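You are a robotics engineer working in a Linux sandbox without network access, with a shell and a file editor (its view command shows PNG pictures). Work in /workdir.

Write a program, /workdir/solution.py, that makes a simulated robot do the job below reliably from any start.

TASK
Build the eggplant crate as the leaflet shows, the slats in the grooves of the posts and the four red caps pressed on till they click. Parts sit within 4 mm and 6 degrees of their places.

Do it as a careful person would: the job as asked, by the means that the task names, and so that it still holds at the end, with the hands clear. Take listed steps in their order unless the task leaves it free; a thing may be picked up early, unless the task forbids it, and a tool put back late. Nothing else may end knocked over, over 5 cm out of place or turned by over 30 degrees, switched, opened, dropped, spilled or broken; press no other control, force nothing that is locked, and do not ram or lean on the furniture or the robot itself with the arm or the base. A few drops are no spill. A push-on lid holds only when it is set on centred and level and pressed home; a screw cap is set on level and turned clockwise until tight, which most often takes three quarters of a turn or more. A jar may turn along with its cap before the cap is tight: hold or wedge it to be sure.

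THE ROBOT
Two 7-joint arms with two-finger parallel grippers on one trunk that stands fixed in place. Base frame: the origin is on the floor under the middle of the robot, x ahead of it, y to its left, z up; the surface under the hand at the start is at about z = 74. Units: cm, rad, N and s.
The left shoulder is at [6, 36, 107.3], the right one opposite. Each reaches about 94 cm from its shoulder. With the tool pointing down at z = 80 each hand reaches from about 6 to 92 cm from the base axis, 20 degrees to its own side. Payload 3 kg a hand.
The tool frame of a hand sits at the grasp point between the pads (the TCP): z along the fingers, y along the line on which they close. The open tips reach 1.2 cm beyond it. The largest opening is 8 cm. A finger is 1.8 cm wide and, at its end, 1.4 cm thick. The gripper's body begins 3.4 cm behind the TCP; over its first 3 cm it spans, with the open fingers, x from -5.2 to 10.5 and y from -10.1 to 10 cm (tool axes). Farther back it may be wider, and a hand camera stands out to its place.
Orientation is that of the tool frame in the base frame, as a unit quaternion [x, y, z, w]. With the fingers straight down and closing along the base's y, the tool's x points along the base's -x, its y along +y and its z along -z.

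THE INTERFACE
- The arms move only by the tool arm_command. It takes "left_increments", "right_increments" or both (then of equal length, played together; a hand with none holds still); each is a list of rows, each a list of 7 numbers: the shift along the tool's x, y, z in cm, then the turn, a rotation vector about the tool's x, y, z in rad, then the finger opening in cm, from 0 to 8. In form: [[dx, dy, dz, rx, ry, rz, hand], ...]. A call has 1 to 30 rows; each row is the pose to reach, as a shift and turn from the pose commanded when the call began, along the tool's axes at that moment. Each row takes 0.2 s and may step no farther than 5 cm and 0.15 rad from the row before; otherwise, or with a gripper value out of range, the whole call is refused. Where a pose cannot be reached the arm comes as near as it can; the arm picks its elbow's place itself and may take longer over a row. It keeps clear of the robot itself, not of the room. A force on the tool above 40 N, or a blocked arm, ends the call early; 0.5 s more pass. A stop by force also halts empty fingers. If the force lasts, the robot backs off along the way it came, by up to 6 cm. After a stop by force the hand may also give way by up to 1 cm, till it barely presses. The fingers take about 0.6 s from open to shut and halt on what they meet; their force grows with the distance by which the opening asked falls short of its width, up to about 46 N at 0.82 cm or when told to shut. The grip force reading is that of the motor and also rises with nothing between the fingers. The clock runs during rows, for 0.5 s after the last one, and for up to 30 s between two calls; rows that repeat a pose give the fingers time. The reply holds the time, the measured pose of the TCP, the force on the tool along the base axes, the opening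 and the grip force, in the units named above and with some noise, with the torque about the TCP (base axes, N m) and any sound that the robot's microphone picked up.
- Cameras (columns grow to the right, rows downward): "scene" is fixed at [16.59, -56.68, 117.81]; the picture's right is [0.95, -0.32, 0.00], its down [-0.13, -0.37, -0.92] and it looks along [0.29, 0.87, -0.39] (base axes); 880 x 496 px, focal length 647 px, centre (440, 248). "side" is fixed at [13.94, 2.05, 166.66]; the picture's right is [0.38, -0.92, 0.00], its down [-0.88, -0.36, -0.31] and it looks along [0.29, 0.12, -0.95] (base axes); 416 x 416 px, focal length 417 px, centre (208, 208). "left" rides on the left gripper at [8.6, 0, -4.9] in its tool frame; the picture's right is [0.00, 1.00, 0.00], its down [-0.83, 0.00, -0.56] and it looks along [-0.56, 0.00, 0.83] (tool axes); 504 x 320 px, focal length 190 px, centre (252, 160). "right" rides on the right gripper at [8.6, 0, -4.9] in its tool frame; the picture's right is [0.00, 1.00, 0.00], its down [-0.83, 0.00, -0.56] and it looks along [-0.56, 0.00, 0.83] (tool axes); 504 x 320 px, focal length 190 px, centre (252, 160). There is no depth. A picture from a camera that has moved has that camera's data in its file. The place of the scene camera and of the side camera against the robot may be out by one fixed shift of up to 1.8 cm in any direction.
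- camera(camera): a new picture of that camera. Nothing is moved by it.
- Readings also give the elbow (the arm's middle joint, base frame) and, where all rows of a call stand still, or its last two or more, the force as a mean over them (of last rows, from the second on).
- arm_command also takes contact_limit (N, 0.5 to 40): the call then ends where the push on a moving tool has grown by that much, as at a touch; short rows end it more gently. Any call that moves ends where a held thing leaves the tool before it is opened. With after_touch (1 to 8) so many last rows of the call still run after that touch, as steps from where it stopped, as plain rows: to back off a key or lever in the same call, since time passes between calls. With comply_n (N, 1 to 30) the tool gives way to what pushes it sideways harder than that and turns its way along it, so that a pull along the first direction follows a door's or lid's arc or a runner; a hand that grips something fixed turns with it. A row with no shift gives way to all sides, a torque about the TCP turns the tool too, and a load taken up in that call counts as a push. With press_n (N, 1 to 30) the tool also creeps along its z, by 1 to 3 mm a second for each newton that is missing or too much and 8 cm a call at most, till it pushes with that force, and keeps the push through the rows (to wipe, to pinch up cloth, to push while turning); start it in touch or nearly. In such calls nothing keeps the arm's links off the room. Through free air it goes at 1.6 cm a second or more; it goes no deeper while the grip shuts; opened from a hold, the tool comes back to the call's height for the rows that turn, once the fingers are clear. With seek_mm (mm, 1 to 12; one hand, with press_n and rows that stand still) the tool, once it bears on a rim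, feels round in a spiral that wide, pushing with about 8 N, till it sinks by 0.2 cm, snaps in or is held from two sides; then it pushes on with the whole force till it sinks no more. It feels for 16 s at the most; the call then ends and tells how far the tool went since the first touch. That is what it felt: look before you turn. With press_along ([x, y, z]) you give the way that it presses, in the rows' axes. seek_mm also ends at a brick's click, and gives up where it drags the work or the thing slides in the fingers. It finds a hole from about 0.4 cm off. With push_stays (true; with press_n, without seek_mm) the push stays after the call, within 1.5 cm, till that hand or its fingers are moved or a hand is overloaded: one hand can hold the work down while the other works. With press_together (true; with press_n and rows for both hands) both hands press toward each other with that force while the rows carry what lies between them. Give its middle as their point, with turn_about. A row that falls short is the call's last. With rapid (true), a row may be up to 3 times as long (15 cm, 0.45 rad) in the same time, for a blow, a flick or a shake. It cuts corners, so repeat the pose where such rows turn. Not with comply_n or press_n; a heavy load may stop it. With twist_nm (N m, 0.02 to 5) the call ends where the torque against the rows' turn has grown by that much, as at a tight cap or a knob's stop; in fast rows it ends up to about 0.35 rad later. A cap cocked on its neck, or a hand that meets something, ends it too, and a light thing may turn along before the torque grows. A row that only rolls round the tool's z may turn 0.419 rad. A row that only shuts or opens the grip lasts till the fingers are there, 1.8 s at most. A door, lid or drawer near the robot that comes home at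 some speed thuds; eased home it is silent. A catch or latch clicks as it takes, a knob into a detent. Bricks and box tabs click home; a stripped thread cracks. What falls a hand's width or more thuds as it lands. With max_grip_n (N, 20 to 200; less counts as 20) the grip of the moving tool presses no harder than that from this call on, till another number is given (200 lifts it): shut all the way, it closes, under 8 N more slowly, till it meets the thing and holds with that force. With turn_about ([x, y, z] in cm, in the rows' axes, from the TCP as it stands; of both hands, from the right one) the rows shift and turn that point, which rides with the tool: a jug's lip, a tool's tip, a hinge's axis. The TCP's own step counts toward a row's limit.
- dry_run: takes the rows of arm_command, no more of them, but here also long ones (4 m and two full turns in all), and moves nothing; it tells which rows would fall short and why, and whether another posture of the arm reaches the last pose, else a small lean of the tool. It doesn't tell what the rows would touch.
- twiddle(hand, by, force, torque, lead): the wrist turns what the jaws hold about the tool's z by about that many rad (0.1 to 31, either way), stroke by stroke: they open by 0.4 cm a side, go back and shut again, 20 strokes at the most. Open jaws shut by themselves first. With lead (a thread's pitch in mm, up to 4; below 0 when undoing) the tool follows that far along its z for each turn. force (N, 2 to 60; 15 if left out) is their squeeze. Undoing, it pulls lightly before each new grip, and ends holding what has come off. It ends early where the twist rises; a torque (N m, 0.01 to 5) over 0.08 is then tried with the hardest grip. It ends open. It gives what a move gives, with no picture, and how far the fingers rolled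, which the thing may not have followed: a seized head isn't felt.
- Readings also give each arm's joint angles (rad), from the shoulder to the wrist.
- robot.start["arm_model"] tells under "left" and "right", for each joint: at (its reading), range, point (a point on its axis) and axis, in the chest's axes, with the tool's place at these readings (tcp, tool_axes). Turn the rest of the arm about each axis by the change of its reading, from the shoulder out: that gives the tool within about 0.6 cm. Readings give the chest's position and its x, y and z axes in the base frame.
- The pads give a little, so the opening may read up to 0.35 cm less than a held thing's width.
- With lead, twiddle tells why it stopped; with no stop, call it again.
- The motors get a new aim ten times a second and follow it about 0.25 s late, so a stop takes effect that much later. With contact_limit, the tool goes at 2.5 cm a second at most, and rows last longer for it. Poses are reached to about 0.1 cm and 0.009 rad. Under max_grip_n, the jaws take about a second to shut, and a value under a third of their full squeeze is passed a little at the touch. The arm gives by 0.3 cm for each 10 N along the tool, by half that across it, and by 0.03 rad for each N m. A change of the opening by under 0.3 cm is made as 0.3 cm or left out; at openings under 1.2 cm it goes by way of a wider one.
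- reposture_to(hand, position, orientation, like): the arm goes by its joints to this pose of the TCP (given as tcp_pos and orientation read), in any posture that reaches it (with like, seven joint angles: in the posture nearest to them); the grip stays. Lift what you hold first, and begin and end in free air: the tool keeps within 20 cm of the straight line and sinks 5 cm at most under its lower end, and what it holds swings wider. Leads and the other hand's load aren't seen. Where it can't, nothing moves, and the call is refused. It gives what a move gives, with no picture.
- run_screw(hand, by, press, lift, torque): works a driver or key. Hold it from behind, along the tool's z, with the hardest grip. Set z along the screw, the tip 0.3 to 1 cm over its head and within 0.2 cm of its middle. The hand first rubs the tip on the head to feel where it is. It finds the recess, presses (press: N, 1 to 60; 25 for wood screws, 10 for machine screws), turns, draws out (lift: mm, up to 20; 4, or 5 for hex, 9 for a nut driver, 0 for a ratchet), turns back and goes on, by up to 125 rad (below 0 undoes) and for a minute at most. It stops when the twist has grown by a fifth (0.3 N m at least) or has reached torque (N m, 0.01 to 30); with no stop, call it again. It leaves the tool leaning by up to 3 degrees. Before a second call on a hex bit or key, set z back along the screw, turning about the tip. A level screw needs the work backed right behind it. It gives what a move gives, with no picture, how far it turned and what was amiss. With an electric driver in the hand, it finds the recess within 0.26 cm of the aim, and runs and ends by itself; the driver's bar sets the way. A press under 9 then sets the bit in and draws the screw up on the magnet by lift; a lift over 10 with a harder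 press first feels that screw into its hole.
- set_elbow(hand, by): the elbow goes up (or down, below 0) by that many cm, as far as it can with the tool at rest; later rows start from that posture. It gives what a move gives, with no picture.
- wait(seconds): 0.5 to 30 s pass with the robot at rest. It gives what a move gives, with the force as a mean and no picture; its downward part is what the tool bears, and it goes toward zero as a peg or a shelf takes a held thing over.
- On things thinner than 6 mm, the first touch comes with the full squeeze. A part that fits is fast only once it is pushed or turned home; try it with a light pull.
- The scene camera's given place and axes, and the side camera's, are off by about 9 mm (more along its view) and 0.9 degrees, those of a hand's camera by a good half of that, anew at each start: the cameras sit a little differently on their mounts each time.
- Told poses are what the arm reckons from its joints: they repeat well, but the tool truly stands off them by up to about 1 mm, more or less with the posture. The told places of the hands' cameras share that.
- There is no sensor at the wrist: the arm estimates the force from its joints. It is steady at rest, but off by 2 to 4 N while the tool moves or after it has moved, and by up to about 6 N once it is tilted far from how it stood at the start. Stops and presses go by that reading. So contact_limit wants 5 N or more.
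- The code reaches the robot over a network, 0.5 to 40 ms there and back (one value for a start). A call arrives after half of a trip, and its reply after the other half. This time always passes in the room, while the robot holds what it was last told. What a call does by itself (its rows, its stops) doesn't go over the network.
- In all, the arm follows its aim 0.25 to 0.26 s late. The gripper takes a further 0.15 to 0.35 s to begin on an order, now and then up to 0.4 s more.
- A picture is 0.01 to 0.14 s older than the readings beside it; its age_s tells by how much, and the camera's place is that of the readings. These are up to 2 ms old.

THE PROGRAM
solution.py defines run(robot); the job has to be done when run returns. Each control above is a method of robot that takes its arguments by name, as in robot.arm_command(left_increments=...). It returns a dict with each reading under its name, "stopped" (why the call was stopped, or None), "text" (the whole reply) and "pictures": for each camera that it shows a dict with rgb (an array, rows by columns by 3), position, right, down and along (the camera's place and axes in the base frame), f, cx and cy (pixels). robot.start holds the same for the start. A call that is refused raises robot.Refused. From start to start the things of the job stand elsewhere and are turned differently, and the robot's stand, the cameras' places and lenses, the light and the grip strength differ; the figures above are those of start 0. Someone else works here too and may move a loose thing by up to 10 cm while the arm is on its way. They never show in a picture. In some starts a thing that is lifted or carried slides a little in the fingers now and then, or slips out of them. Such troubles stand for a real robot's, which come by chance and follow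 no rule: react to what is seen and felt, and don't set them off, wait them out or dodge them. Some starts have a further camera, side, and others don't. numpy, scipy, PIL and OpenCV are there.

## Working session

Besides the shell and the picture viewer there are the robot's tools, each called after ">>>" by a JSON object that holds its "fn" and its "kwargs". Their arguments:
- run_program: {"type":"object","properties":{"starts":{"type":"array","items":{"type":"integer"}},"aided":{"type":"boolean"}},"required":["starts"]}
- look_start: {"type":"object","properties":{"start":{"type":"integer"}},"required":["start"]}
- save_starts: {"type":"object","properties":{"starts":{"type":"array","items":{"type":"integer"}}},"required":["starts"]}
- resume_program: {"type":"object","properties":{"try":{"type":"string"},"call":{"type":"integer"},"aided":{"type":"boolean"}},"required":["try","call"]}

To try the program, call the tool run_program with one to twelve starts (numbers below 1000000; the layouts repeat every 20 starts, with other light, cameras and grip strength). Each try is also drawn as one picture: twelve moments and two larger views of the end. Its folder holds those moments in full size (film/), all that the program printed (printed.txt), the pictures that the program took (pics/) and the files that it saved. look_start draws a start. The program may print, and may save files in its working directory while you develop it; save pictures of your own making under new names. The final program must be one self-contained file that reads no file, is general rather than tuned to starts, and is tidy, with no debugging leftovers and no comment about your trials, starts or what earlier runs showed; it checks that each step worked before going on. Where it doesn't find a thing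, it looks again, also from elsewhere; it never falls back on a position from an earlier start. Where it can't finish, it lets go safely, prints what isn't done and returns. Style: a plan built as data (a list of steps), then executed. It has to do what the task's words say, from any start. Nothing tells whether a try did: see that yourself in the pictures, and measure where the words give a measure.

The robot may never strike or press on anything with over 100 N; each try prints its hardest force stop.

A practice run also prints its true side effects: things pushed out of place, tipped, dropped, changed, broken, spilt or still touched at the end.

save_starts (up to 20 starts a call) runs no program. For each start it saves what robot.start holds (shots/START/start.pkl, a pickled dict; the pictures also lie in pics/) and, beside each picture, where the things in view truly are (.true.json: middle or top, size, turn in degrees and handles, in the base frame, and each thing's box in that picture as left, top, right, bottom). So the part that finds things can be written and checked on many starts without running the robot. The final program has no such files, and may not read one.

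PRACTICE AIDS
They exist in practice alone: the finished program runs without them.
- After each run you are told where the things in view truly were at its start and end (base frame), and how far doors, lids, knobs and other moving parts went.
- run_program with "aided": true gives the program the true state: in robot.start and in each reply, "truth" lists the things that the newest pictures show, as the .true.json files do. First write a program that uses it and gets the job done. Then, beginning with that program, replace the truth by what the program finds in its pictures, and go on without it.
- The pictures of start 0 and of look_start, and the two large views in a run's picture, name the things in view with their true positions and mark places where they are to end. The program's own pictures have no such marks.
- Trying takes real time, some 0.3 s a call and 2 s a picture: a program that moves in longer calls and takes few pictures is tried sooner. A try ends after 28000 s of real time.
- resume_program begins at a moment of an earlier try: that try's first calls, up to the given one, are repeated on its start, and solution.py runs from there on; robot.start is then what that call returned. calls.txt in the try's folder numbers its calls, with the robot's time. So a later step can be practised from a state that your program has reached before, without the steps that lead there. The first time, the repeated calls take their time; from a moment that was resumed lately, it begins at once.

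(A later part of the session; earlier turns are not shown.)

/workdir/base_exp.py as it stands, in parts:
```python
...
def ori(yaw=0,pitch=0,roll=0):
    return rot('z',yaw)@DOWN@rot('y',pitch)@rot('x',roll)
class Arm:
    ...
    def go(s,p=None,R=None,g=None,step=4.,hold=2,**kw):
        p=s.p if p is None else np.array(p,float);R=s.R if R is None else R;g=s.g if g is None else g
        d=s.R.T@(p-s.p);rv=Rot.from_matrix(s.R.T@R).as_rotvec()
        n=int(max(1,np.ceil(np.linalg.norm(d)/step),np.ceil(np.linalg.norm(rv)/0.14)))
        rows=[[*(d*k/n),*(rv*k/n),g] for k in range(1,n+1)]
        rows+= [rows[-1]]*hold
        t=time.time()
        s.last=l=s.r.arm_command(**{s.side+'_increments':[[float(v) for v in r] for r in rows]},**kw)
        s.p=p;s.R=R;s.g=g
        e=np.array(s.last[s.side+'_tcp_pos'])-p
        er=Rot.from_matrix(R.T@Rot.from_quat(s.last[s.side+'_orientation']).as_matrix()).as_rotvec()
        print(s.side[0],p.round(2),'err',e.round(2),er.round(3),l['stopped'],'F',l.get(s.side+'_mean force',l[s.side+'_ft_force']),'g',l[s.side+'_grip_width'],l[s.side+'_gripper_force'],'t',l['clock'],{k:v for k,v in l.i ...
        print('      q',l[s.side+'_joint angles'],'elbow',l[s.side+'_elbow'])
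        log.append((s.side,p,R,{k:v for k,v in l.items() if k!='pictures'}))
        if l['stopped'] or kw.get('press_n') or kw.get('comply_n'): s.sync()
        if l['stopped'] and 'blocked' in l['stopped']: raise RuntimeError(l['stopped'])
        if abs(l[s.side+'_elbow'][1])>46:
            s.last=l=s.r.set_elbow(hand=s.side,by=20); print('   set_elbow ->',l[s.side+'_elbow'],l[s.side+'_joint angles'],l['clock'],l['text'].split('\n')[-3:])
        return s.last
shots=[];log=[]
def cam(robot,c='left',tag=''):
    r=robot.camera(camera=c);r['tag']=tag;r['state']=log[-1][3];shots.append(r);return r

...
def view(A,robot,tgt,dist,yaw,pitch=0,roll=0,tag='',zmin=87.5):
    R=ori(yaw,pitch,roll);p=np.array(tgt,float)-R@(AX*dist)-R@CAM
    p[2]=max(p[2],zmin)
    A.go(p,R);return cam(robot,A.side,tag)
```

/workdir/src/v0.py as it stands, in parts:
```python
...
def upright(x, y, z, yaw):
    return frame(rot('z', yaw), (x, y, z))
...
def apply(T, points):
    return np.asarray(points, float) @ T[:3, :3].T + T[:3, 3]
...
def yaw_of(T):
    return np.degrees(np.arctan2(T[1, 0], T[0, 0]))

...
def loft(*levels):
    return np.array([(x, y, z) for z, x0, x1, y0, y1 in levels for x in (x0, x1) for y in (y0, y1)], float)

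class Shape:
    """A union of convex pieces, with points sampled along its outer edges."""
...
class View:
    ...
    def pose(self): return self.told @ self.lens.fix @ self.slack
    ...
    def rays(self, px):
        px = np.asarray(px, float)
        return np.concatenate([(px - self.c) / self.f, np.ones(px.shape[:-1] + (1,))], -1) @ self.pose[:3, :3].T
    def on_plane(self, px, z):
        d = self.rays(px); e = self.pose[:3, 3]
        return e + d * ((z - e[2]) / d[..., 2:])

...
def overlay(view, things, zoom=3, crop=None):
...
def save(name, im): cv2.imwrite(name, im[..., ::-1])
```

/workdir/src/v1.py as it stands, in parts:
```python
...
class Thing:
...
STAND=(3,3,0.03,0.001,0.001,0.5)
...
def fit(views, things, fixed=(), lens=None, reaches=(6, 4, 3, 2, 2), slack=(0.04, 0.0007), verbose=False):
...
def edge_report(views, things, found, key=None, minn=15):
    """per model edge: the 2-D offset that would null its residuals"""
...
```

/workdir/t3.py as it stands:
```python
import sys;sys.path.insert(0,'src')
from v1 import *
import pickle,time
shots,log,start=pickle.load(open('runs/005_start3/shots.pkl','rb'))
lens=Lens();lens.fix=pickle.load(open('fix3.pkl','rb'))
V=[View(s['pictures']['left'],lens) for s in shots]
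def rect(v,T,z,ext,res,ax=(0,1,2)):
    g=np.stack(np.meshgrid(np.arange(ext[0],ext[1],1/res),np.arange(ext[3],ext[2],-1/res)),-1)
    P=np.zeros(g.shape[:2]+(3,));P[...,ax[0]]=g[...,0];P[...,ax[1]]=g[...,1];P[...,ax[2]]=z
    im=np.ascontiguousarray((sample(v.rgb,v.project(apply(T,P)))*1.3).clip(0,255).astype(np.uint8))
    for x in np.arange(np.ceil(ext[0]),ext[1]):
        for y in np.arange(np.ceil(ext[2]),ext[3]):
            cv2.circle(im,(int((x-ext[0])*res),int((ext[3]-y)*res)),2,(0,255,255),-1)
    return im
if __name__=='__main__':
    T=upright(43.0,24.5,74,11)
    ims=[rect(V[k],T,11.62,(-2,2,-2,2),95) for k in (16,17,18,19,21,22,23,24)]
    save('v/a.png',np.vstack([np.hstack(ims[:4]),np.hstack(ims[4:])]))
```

View /workdir/v/a.png

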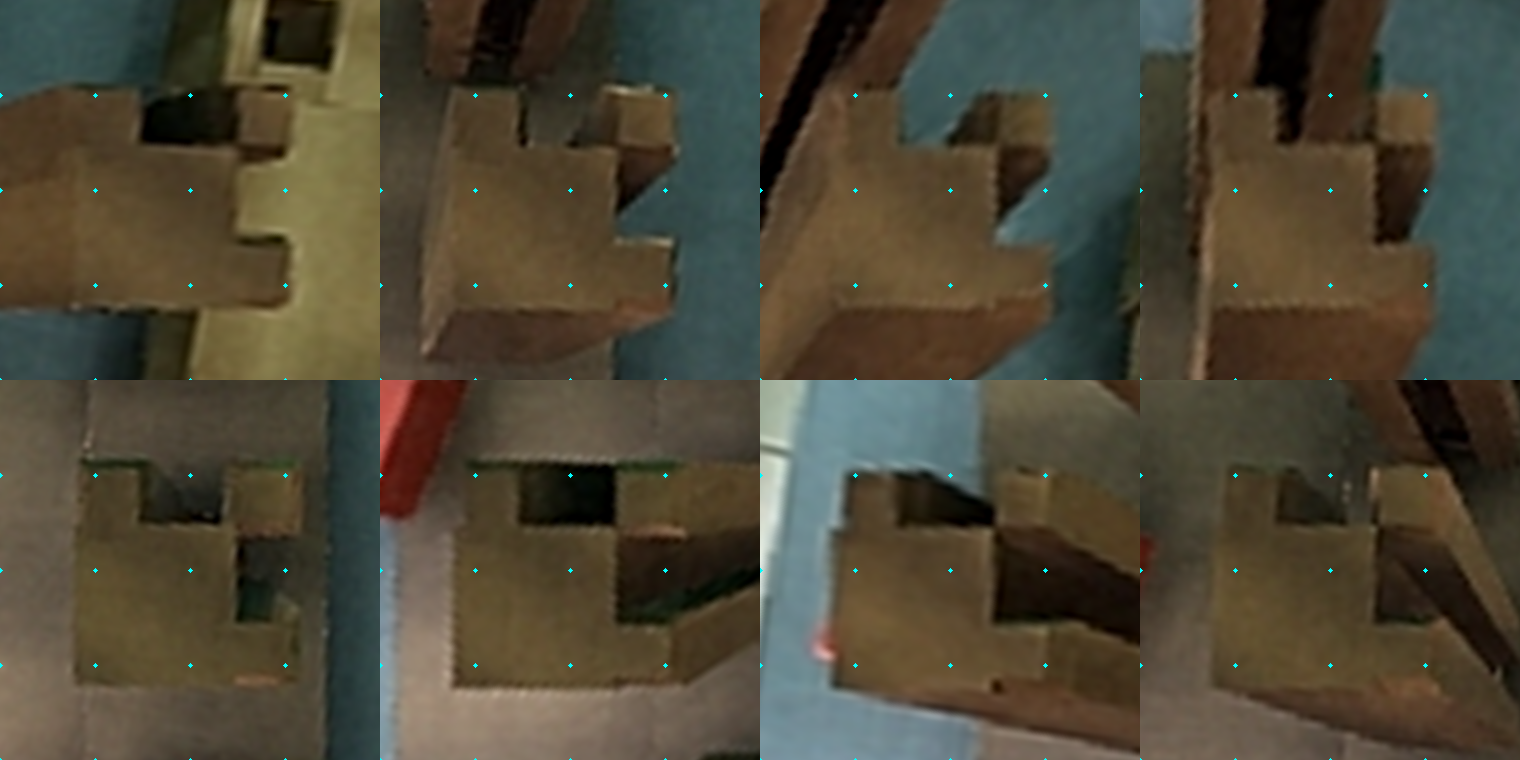

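```bash
cd /workdir; cat > t4.py <<'E'
from t3 import *
def post_shape(H=9.6,g=0.45,c=0.12,ch=0.3,t=0.65,L=1.55):
    def lip(x0,x1,y0,y1): return loft((0,x0,x1,y0,y1),(H-ch,x0,x1,y0,y1),(H,x0+c,x1-c,y0+c,y1-c))
    return Shape([box(-1.2,0.5,-1.2,0.5,0,H),lip(0.38,1.2,-1.2,-g),lip(-1.2,-g,0.38,1.2),lip(g,1.2,g,1.2),
        loft((0,-t,t,-t,t),(-L+0.3,-t,t,-t,t),(-L,c-t,t-c,c-t,t-c))])
def slat_shape(L,c=0.12,ch=0.3,e=1.6,n=0.5):
    a=L/2;P=[box(-a+e,a-e,-.35,.35,n,4.4-n)]
    for x0,x1 in ((-a,-a+e),(a-e,a)):
        P.append(loft((0,x0+c,x1-c,c-.35,.35-c),(ch,x0,x1,-.35,.35),(4.4-ch,x0,x1,-.35,.35),(4.4,x0+c,x1-c,c-.35,.35-c)))
    return Shape(P)
if __name__=='__main__':
    ps=post_shape()
    P=[Thing(ps,upright(x,y,76.05,a),(1,1,0.3,0.01,0.01,0.2)) for x,y,a in [(42,29.8,-79),(43,24.5,11),(44,19.2,-79),(44.9,13.9,-169)]]
    bar=Thing(Shape([box(-2,2,-10.5,10.5,0,2.04)]),upright(43.5,21.85,74,11),STAND)
    vs=V[16:25]
    found=fit(vs,P,[bar],reaches=(4,3,2,2),verbose=True)
    for p in P: print(p.T[:3,3].round(2),round(yaw_of(p.T),2),p.T[:3,2].round(4))
    edge_report(vs,P,fit(vs,P,[bar],reaches=(3,)),minn=10)
    a=overlay(V[16],[(p.shape,p.T) for p in P+[bar]],3,(60,30,480,220))
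    ss=slat_shape(11.2)
    S=[Thing(ss,upright(x,y,74.8,9),(1,1,0.3,0.01,0.003,0.2)) for x,y in [(49.4,4.4),(50,1.1),(50.5,-2.3),(51.1,-5.7)]]
    D=Thing(Shape([box(-5.7,5.7,-.35,.35,0,8.2)]),upright(51.6,-9,74.8,9),(1,1,0.3,0.01,0.003,0.2))
    rack=Thing(Shape([box(-5.5,5.5,-9,9,0,0.9)]),upright(50.5,-2.3,74,9),STAND)
    vs=V[25:33]
    found=fit(vs,S+[D],[rack],reaches=(4,3,2,2),verbose=True)
    for p in S+[D]: print(p.T[:3,3].round(2),round(yaw_of(p.T),2),p.T[:3,2].round(4))
    edge_report(vs,S+[D],fit(vs,S+[D],[rack],reaches=(3,)),minn=10)
    b=overlay(V[29],[(p.shape,p.T) for p in S+[D,rack]],3,(60,30,480,260))
    save('v/a.png',np.vstack([a,b]))
E
python3 t4.py
```

```text
4 2385 med|r| 0.222 inl 0.81
3 2313 med|r| 0.187 inl 0.85
2 2254 med|r| 0.176 inl 0.88
2 2250 med|r| 0.169 inl 0.88
[41.98 29.73 76.04] -79.16 [0.0015 0.0024 1.    ]
[42.96 24.42 76.06] 10.57 [0.0024 0.0034 1.    ]
[43.96 19.14 76.06] -79.38 [1.8e-03 9.0e-04 1.0e+00]
[44.97 13.83 76.07] -169.61 [-1.0e-04  1.2e-03  1.0e+00]
z len 9.6 x=-1.20+0.002 y=-1.20+0.003 (4.8) n 311
x len 1.7 (-0.3) y=-1.20-0.010 z=0.00-0.074? n 57
y len 1.7 x=-1.20-0.005 (-0.3) z=9.60-0.006 n 167
x len 1.7 (-0.3) y=-1.20-0.005 z=9.60-0.007 n 166
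x len 1.7 (-0.3) y=0.50+0.004 z=9.60+0.003 n 109
y len 1.7 x=0.50+0.007 (-0.3) z=9.60+0.003 n 111
x len 0.8 (0.8) y=-1.20-0.004 z=9.30+0.057? n 31
x len 0.8 (0.8) y=-1.20-0.020? z=0.00-0.012? n 14
x len 0.6 (0.8) y=-1.08-0.010 z=9.60+0.010 n 30
x len 0.6 (0.8) y=-0.57+0.044 z=9.60+0.010 n 43
z len 0.3 x=1.14+0.005? y=-1.14-0.004? (9.4) n 14
y len 0.5 x=1.08+0.006 (-0.8) z=9.60+0.015? n 28
z len 0.3 x=1.14+0.004? y=-0.51+0.053? (9.4) n 10
z len 9.3 x=1.20-0.006 y=-1.20-0.001 (4.6) n 234
y len 0.8 x=1.20+0.019? (-0.8) z=0.00-0.011? n 10
z len 9.3 x=1.20+0.004 y=-0.45+0.052 (4.6) n 199
y len 0.8 x=1.20+0.001 (-0.8) z=9.30+0.028? n 29
y len 0.6 x=-1.08-0.008 (0.8) z=9.60-0.007 n 33
x len 0.5 (-0.8) y=1.08+0.001 z=9.60+0.012 n 35
y len 0.6 x=-0.57+0.050 (0.8) z=9.60+0.002 n 44
z len 0.3 x=-0.51+0.030? y=1.14+0.006? (9.4) n 12
z len 9.3 x=-0.45+0.051 y=1.20-0.007 (4.6) n 109
y len 0.8 x=-0.45+0.036 (0.8) z=9.30-0.000? n 23
x len 0.8 (0.8) y=0.45-0.054 z=9.30+0.062? n 45
y len 0.5 x=0.57-0.055 (0.8) z=9.60+0.003 n 38
x len 0.5 (0.8) y=0.57-0.054 z=9.60+0.008? n 43
x len 0.5 (0.8) y=1.08-0.001 z=9.60+0.001 n 33
z len 0.3 x=1.14-0.004? y=0.51-0.053? (9.4) n 17
y len 0.5 x=1.08+0.001 (0.8) z=9.60+0.004? n 25
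z len 9.3 x=1.20-0.000 y=0.45-0.059 (4.6) n 213
z len 9.3 x=1.20+0.003 y=1.20-0.004 (4.6) n 167
y len 0.8 x=1.20+0.011 (0.8) z=9.30+0.003? n 28
y len 1.7 x=-1.20-0.009 (-0.3) z=0.00-0.031? n 38
x len 0.8 (0.8) y=-0.45+0.025 z=9.30+0.042? n 26
y len 0.8 x=-1.20+0.018 (0.8) z=9.30+0.017? n 18
y len 0.8 x=-1.20-0.012? (0.8) z=0.00-0.028? n 13
z len 9.3 x=-1.20-0.001 y=1.20-0.003 (4.6) n 173
x len 0.8 (-0.8) y=1.20+0.017? z=9.30+0.020? n 20
y len 0.8 x=0.45-0.036 (0.8) z=9.30+0.048? n 34
z len 9.3 x=0.45-0.057 y=1.20-0.003 (4.6) n 91
x len 0.8 (0.8) y=1.20+0.011? z=9.30-0.020? n 19
4 4230 med|r| 0.151 inl 0.82
3 4093 med|r| 0.121 inl 0.84
2 3901 med|r| 0.110 inl 0.88
2 3891 med|r| 0.110 inl 0.88
[49.42  4.37 74.72] 9.3 [ 4.0e-04 -1.7e-03  1.0e+00]
[49.98  0.99 74.72] 9.29 [-5.0e-04  3.3e-03  1.0e+00]
[50.53 -2.38 74.72] 9.28 [-2.0e-04  2.9e-03  1.0e+00]
[51.09 -5.76 74.71] 9.3 [-0.001   0.0061  1.    ]
[51.67 -9.15 74.65] 9.2 [-2.000e-04  1.070e-02  9.999e-01]
x len 8.0 (0.0) y=-0.35-0.013 z=0.50+0.081? n 169
x len 8.0 (0.0) y=-0.35+0.004 z=3.90+0.001 n 831
x len 8.0 (0.0) y=0.35-0.005 z=3.90-0.011 n 829
z len 3.8 x=-5.60-0.022 y=-0.35+0.002 (2.2) n 43
x len 1.6 (-4.8) y=-0.35+0.016? z=0.30+0.020? n 32
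x len 1.6 (-4.8) y=-0.35+0.007 z=4.10+0.114? n 43
y len 0.5 x=-5.48-0.030 (0.0) z=4.40+0.077? n 16
x len 1.4 (-4.8) y=-0.23-0.053 z=4.40+0.006 n 71
z len 0.3 x=-5.54-0.025? y=0.29+0.040? (4.2) n 10
x len 1.4 (-4.8) y=0.23+0.036 z=4.40+0.023 n 67
x len 1.6 (-4.8) y=0.35-0.086 z=4.10+0.318? n 63
y len 0.5 x=-4.12-0.009 (0.0) z=4.40+0.018? n 15
z len 0.3 x=-4.06-0.019? y=0.29+0.021? (4.2) n 11
y len 0.7 x=-4.00+0.030 (0.0) z=4.10-0.071? n 29
y len 0.7 x=4.00+0.001? (0.0) z=4.10-0.084? n 26
x len 1.6 (4.8) y=-0.35-0.007 z=0.30+0.047? n 29
x len 1.6 (4.8) y=-0.35+0.005? z=4.10+0.145? n 34
y len 0.5 x=4.12-0.002? (0.0) z=4.40+0.021? n 12
x len 1.4 (4.8) y=-0.23-0.044 z=4.40+0.008? n 61
z len 0.3 x=4.06+0.036? y=0.29+0.028? (4.2) n 12
x len 1.4 (4.8) y=0.23+0.037 z=4.40+0.007 n 67
x len 1.6 (4.8) y=0.35-0.085 z=4.10+0.302? n 66
y len 0.5 x=5.48+0.044? (0.0) z=4.40+0.033? n 12
z len 3.8 x=5.60-0.003? y=-0.35-0.009 (2.2) n 37
z len 3.8 x=5.60+0.031 y=0.35-0.008 (2.2) n 72
x len 8.0 (0.0) y=0.35+0.006 z=0.50+0.040? n 297
z len 3.8 x=-5.60+0.000 y=0.35+0.008 (2.2) n 93
x len 1.6 (-4.8) y=0.35+0.016? z=0.30+0.036? n 55
x len 1.6 (4.8) y=0.35-0.012? z=0.30+0.053? n 48
y len 0.7 x=-5.70-0.036 (0.0) z=8.20-0.064? n 11
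x len 11.4 (0.0) y=-0.35+0.019 z=8.20+0.019 n 316
z len 8.2 x=-5.70+0.009 y=0.35+0.002 (4.1) n 138
x len 11.4 (0.0) y=0.35-0.158 z=8.20+0.057 n 288
z len 8.2 x=5.70-0.018 y=0.35-0.023 (4.1) n 134
y len 0.7 x=-5.60-0.055 (0.0) z=4.10+0.038? n 18
z len 8.2 x=-5.70+0.000? y=-0.35+0.000? (4.1) n 21
```

View /workdir/v/a.png

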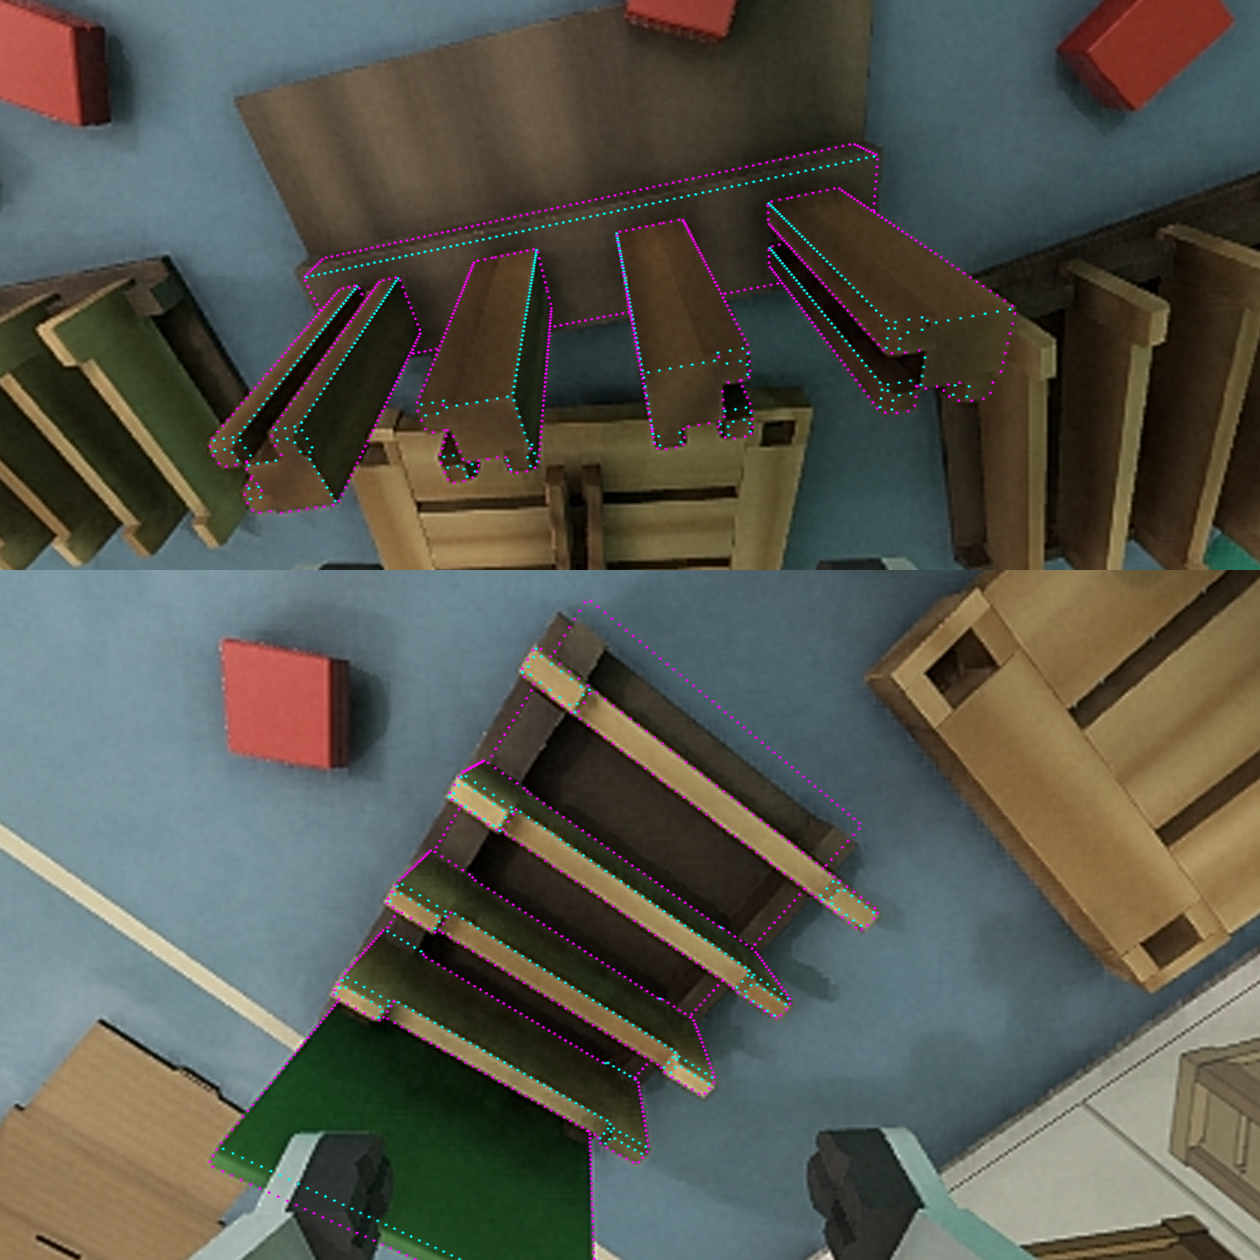

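```bash
cd /workdir; cat > t5.py <<'E'
from t3 import *
from PIL import Image
ims=[]
for k in (0,1,4,35):
    im=cv2.resize(V[k].rgb,None,fx=1.8,fy=1.8,interpolation=cv2.INTER_CUBIC).clip(0,255).astype(np.uint8)
    for x in range(0,504,50):
        for y in range(0,320,50):
            cv2.circle(im,(int((x+.5)*1.8),int((y+.5)*1.8)),2,(255,255,0),-1)
    ims.append(im)
save('v/a.png',np.vstack([np.hstack(ims[:2]),np.hstack(ims[2:])]))
E
python3 t5.py
```

```text
(no output)
```

View /workdir/v/a.png

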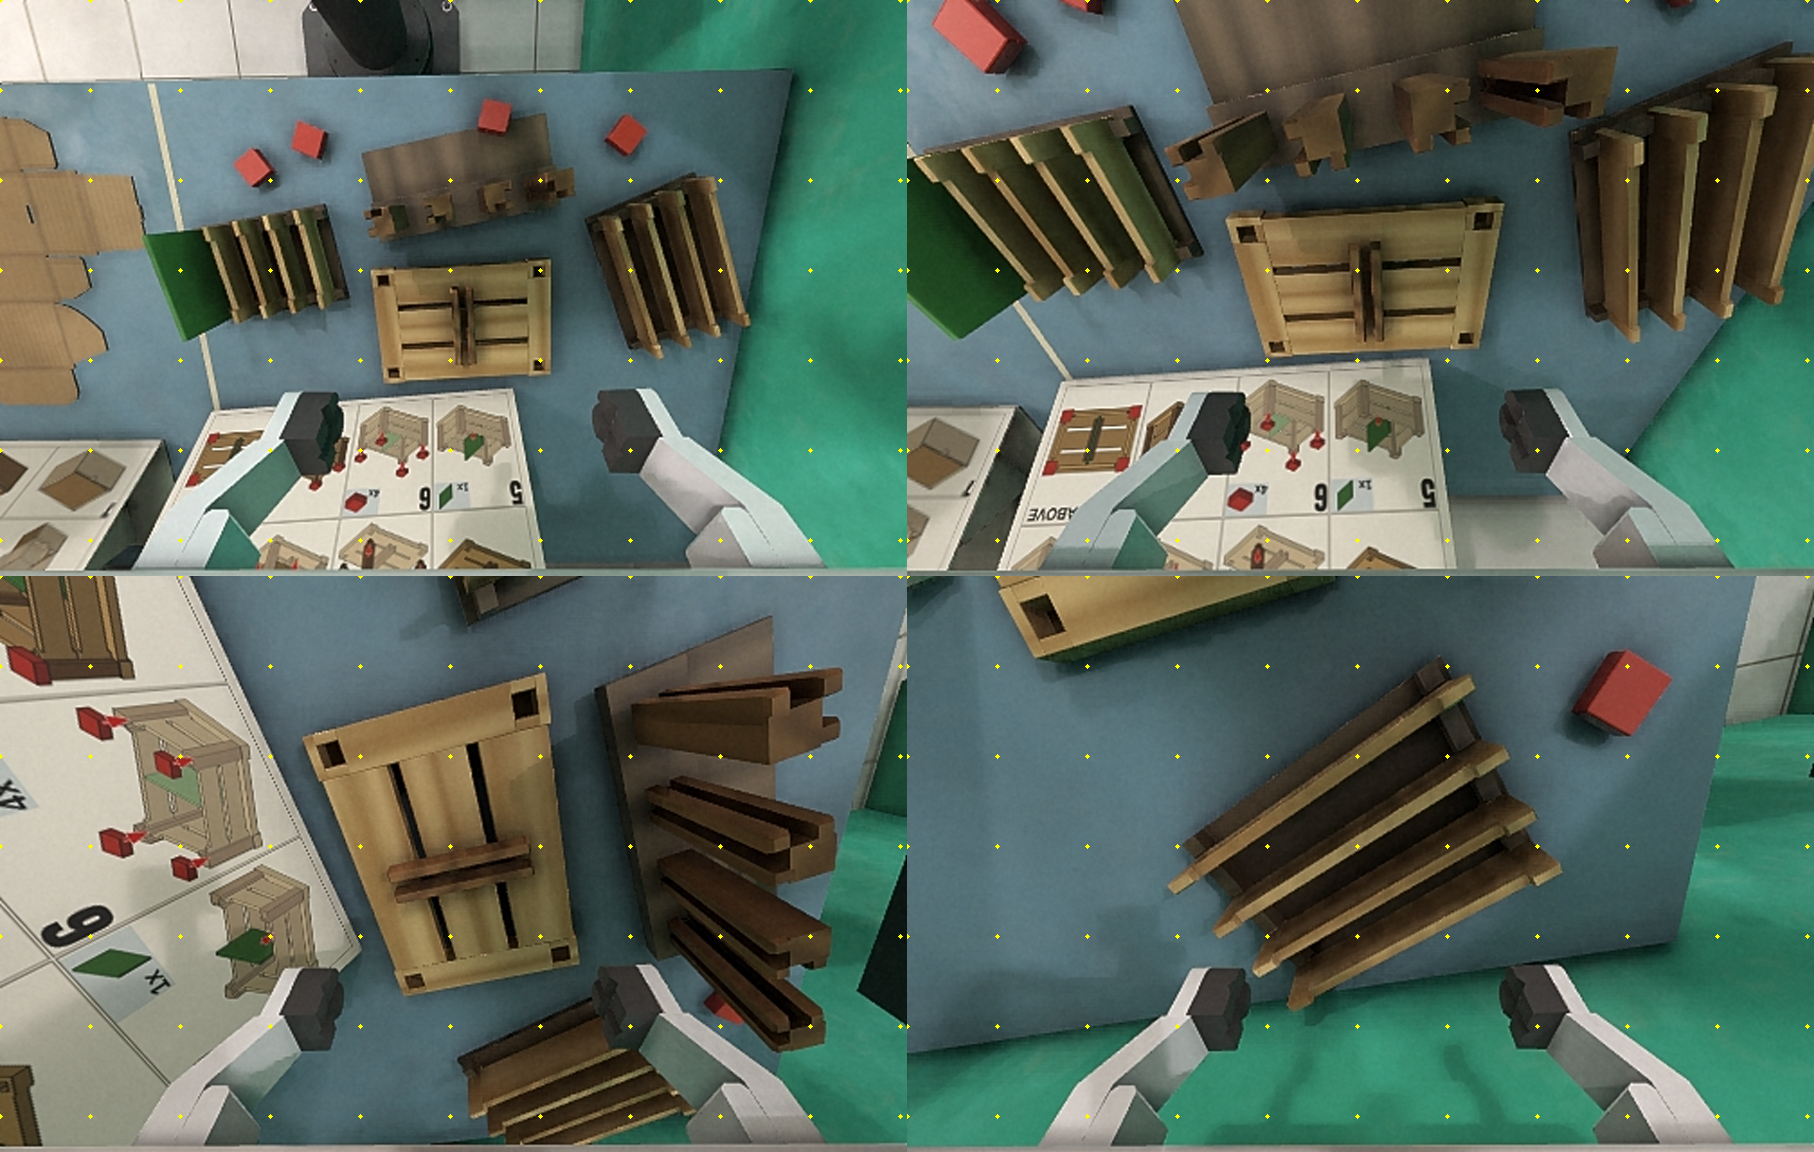

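```bash
cd /workdir; cat > t6.py <<'E'
from t3 import *
def P(k,x,y,ox=0,oy=0): return np.array([(x-ox)/1.8-.5,(y-oy)/1.8-.5])
def tri(obs):
    A=np.zeros((3,3));b=np.zeros(3)
    for v,px in obs:
        d=v.rays(px);d/=np.linalg.norm(d);M=np.eye(3)-np.outer(d,d);A+=M;b+=M@v.pose[:3,3]
    return np.linalg.solve(A,b)
print('wall foot',V[0].on_plane(P(0,582,30),0),V[35].on_plane(P(0,1760,718,907,576),0))
print('table corner',V[0].on_plane(P(0,795,69),74),V[35].on_plane(P(0,1678,942,907,576),74),V[35].on_plane(P(0,910,1053,907,576),74))
print('back', V[1].on_plane(P(0,1460,497,907,0),74))
print('leaflet BL',tri([(V[0],P(0,512,388)),(V[1],P(0,1429,359,907)),(V[4],P(0,361,950,0,576))]),'BR',tri([(V[0],P(0,213,411)),(V[1],P(0,1062,381,907))]))
print('edge pt',tri([(V[0],P(0,526,460)),(V[1],P(0,1436,410,907))]))
print('post rack plate',[V[0].on_plane(P(0,*p),74.4).round(2) for p in [(362,152),(545,113)]],V[4].on_plane(P(0,772,616,0,576),74.4))
T=upright(43.47,21.78,74,10.65)
print([apply(inv(T),V[0].on_plane(P(0,*p),74.4)).round(2) for p in [(362,152),(545,113)]],apply(inv(T),V[4].on_plane(P(0,606,686,0,576),76.05)),apply(inv(T),V[4].on_plane(P(0,687,650,0,576),76.05)),apply(inv(T),V[4].on_plane(P(0,596,688,0,576),74)))
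T=upright(50.53,-2.38,74,9.3)
ims=[rect(V[k],T,z,(-7,7,-10,10),30) for k,z in ((31,2.0),(30,2.0),(27,0.75),(28,2.0))]
T=upright(51.4,46.05,74,23)
im2=[rect(V[k],T,z,(-10,10,-8,8),28) for k,z in ((34,2.0),(35,2.0),(36,0.75))]
save('v/a.png',np.vstack([np.hstack(ims),np.hstack(im2)]))
E
python3 t6.py
```

```text
wall foot [-5.97030664 58.40140162  0.        ] [-50.10918918  58.19108991   0.        ]
table corner [29.60423814 58.06176147 74.        ] [29.56907541 58.0383523  74.        ] [94.97808283 57.90746528 74.        ]
back [99.43946863 36.22036706 74.        ]
leaflet BL [68.02202226 28.05811474 74.48558331] BR [ 70.99200519 -13.57840807  74.63657512]
edge pt [84.25145487 31.61153096 68.90342863]
post rack plate [array([37.48,  9.83, 74.4 ]), array([33.68, 30.78, 74.4 ])] [37.6690716   9.71351581 74.4       ]
[array([ -8.09, -10.64,   0.4 ]), array([-7.95, 10.65,  0.4 ])] [  2.40767431 -10.8441372    2.05      ] [ -2.16617059 -10.96956774   2.05      ] [  2.21671894 -10.80243706   0.        ]
```

View /workdir/v/a.png

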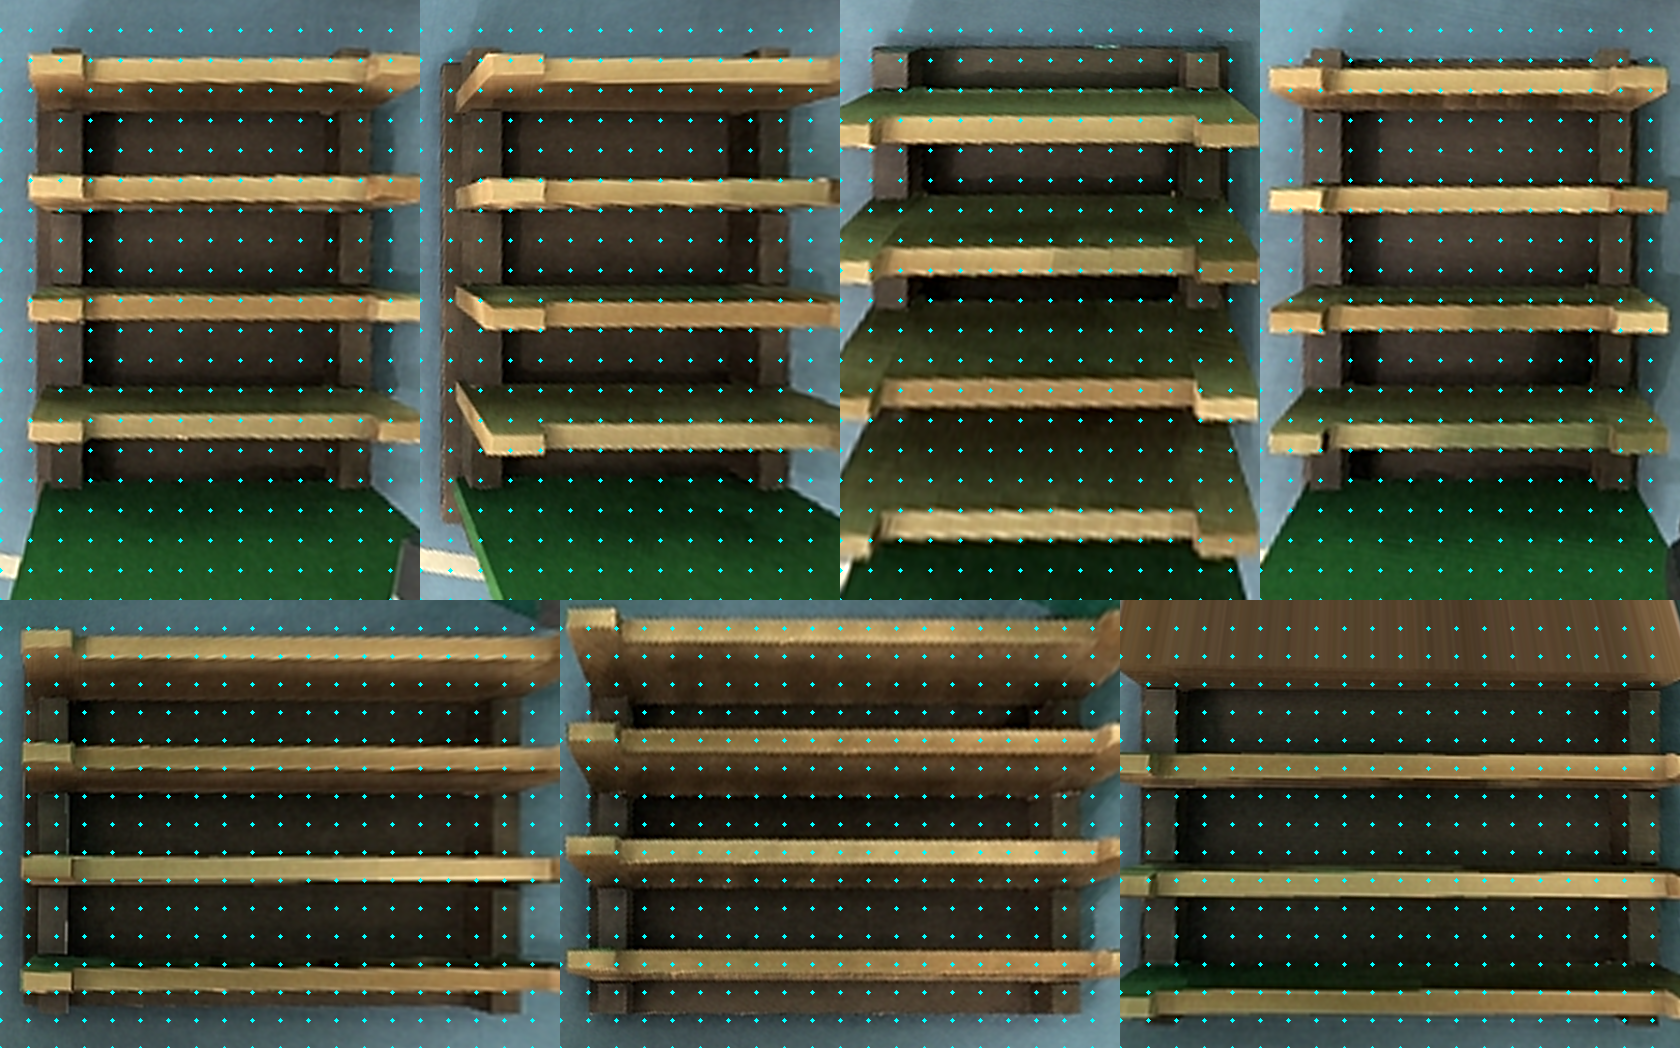

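```bash
cd /workdir; sed -i 's/^        print(s.side\[0\],p.round(2)/        if VERB: print(s.side[0],p.round(2)/; s/^        print(.      q.,/        if VERB: print("      q",/; s/^shots=\[\];log=\[\]/shots=[];log=[];VERB=False/' base_exp.py
cat base_exp.py > solution.py; cat >> solution.py <<'E'
def run(robot):
  try:
    L=Arm(robot,'left');Rr=Arm(robot,'right')
    Rr.go([42,-40,108],ori(0))
    L.go([55,18,110],ori(0,20));r=cam(robot,tag='survey')
    F=[t for t in r['truth'] if t['name']=='crate floor'][0]['centre']
    for dx,dy,yaw,pitch,d in [(-6,0,0,0,36),(-4,-20,-20,20,30),(0,0,-90,15,28),(-8,0,-150,20,28),(-4,0,60,10,28),(-4,16,0,20,30)]:
        view(L,robot,np.array(F)+[dx,dy,0],d,yaw,pitch,0,'floor',96)
    L.go([48,18,105],ori(0,-20));cam(robot,tag='leaflet')
    if abs(F[0]-58.2)<0.1:
        L.go([45,16,104],ori(-90,0))
        L.go([45,14,102],ori(-90,-40))
        for p,yaw in (([45,-8,95],0),([42,-8,95],0),([48,-8,95],0),([45,-8,95],90),([45,-8,95],-90),([45,-8,99],-90)):
            Rr.go(p,ori(yaw)); cam(robot,tag='hand');cam(robot,'right',tag='own')
  finally:
    pickle.dump((shots,log,robot.start),open('shots.pkl','wb'))
E
```

```text
(no output)
```

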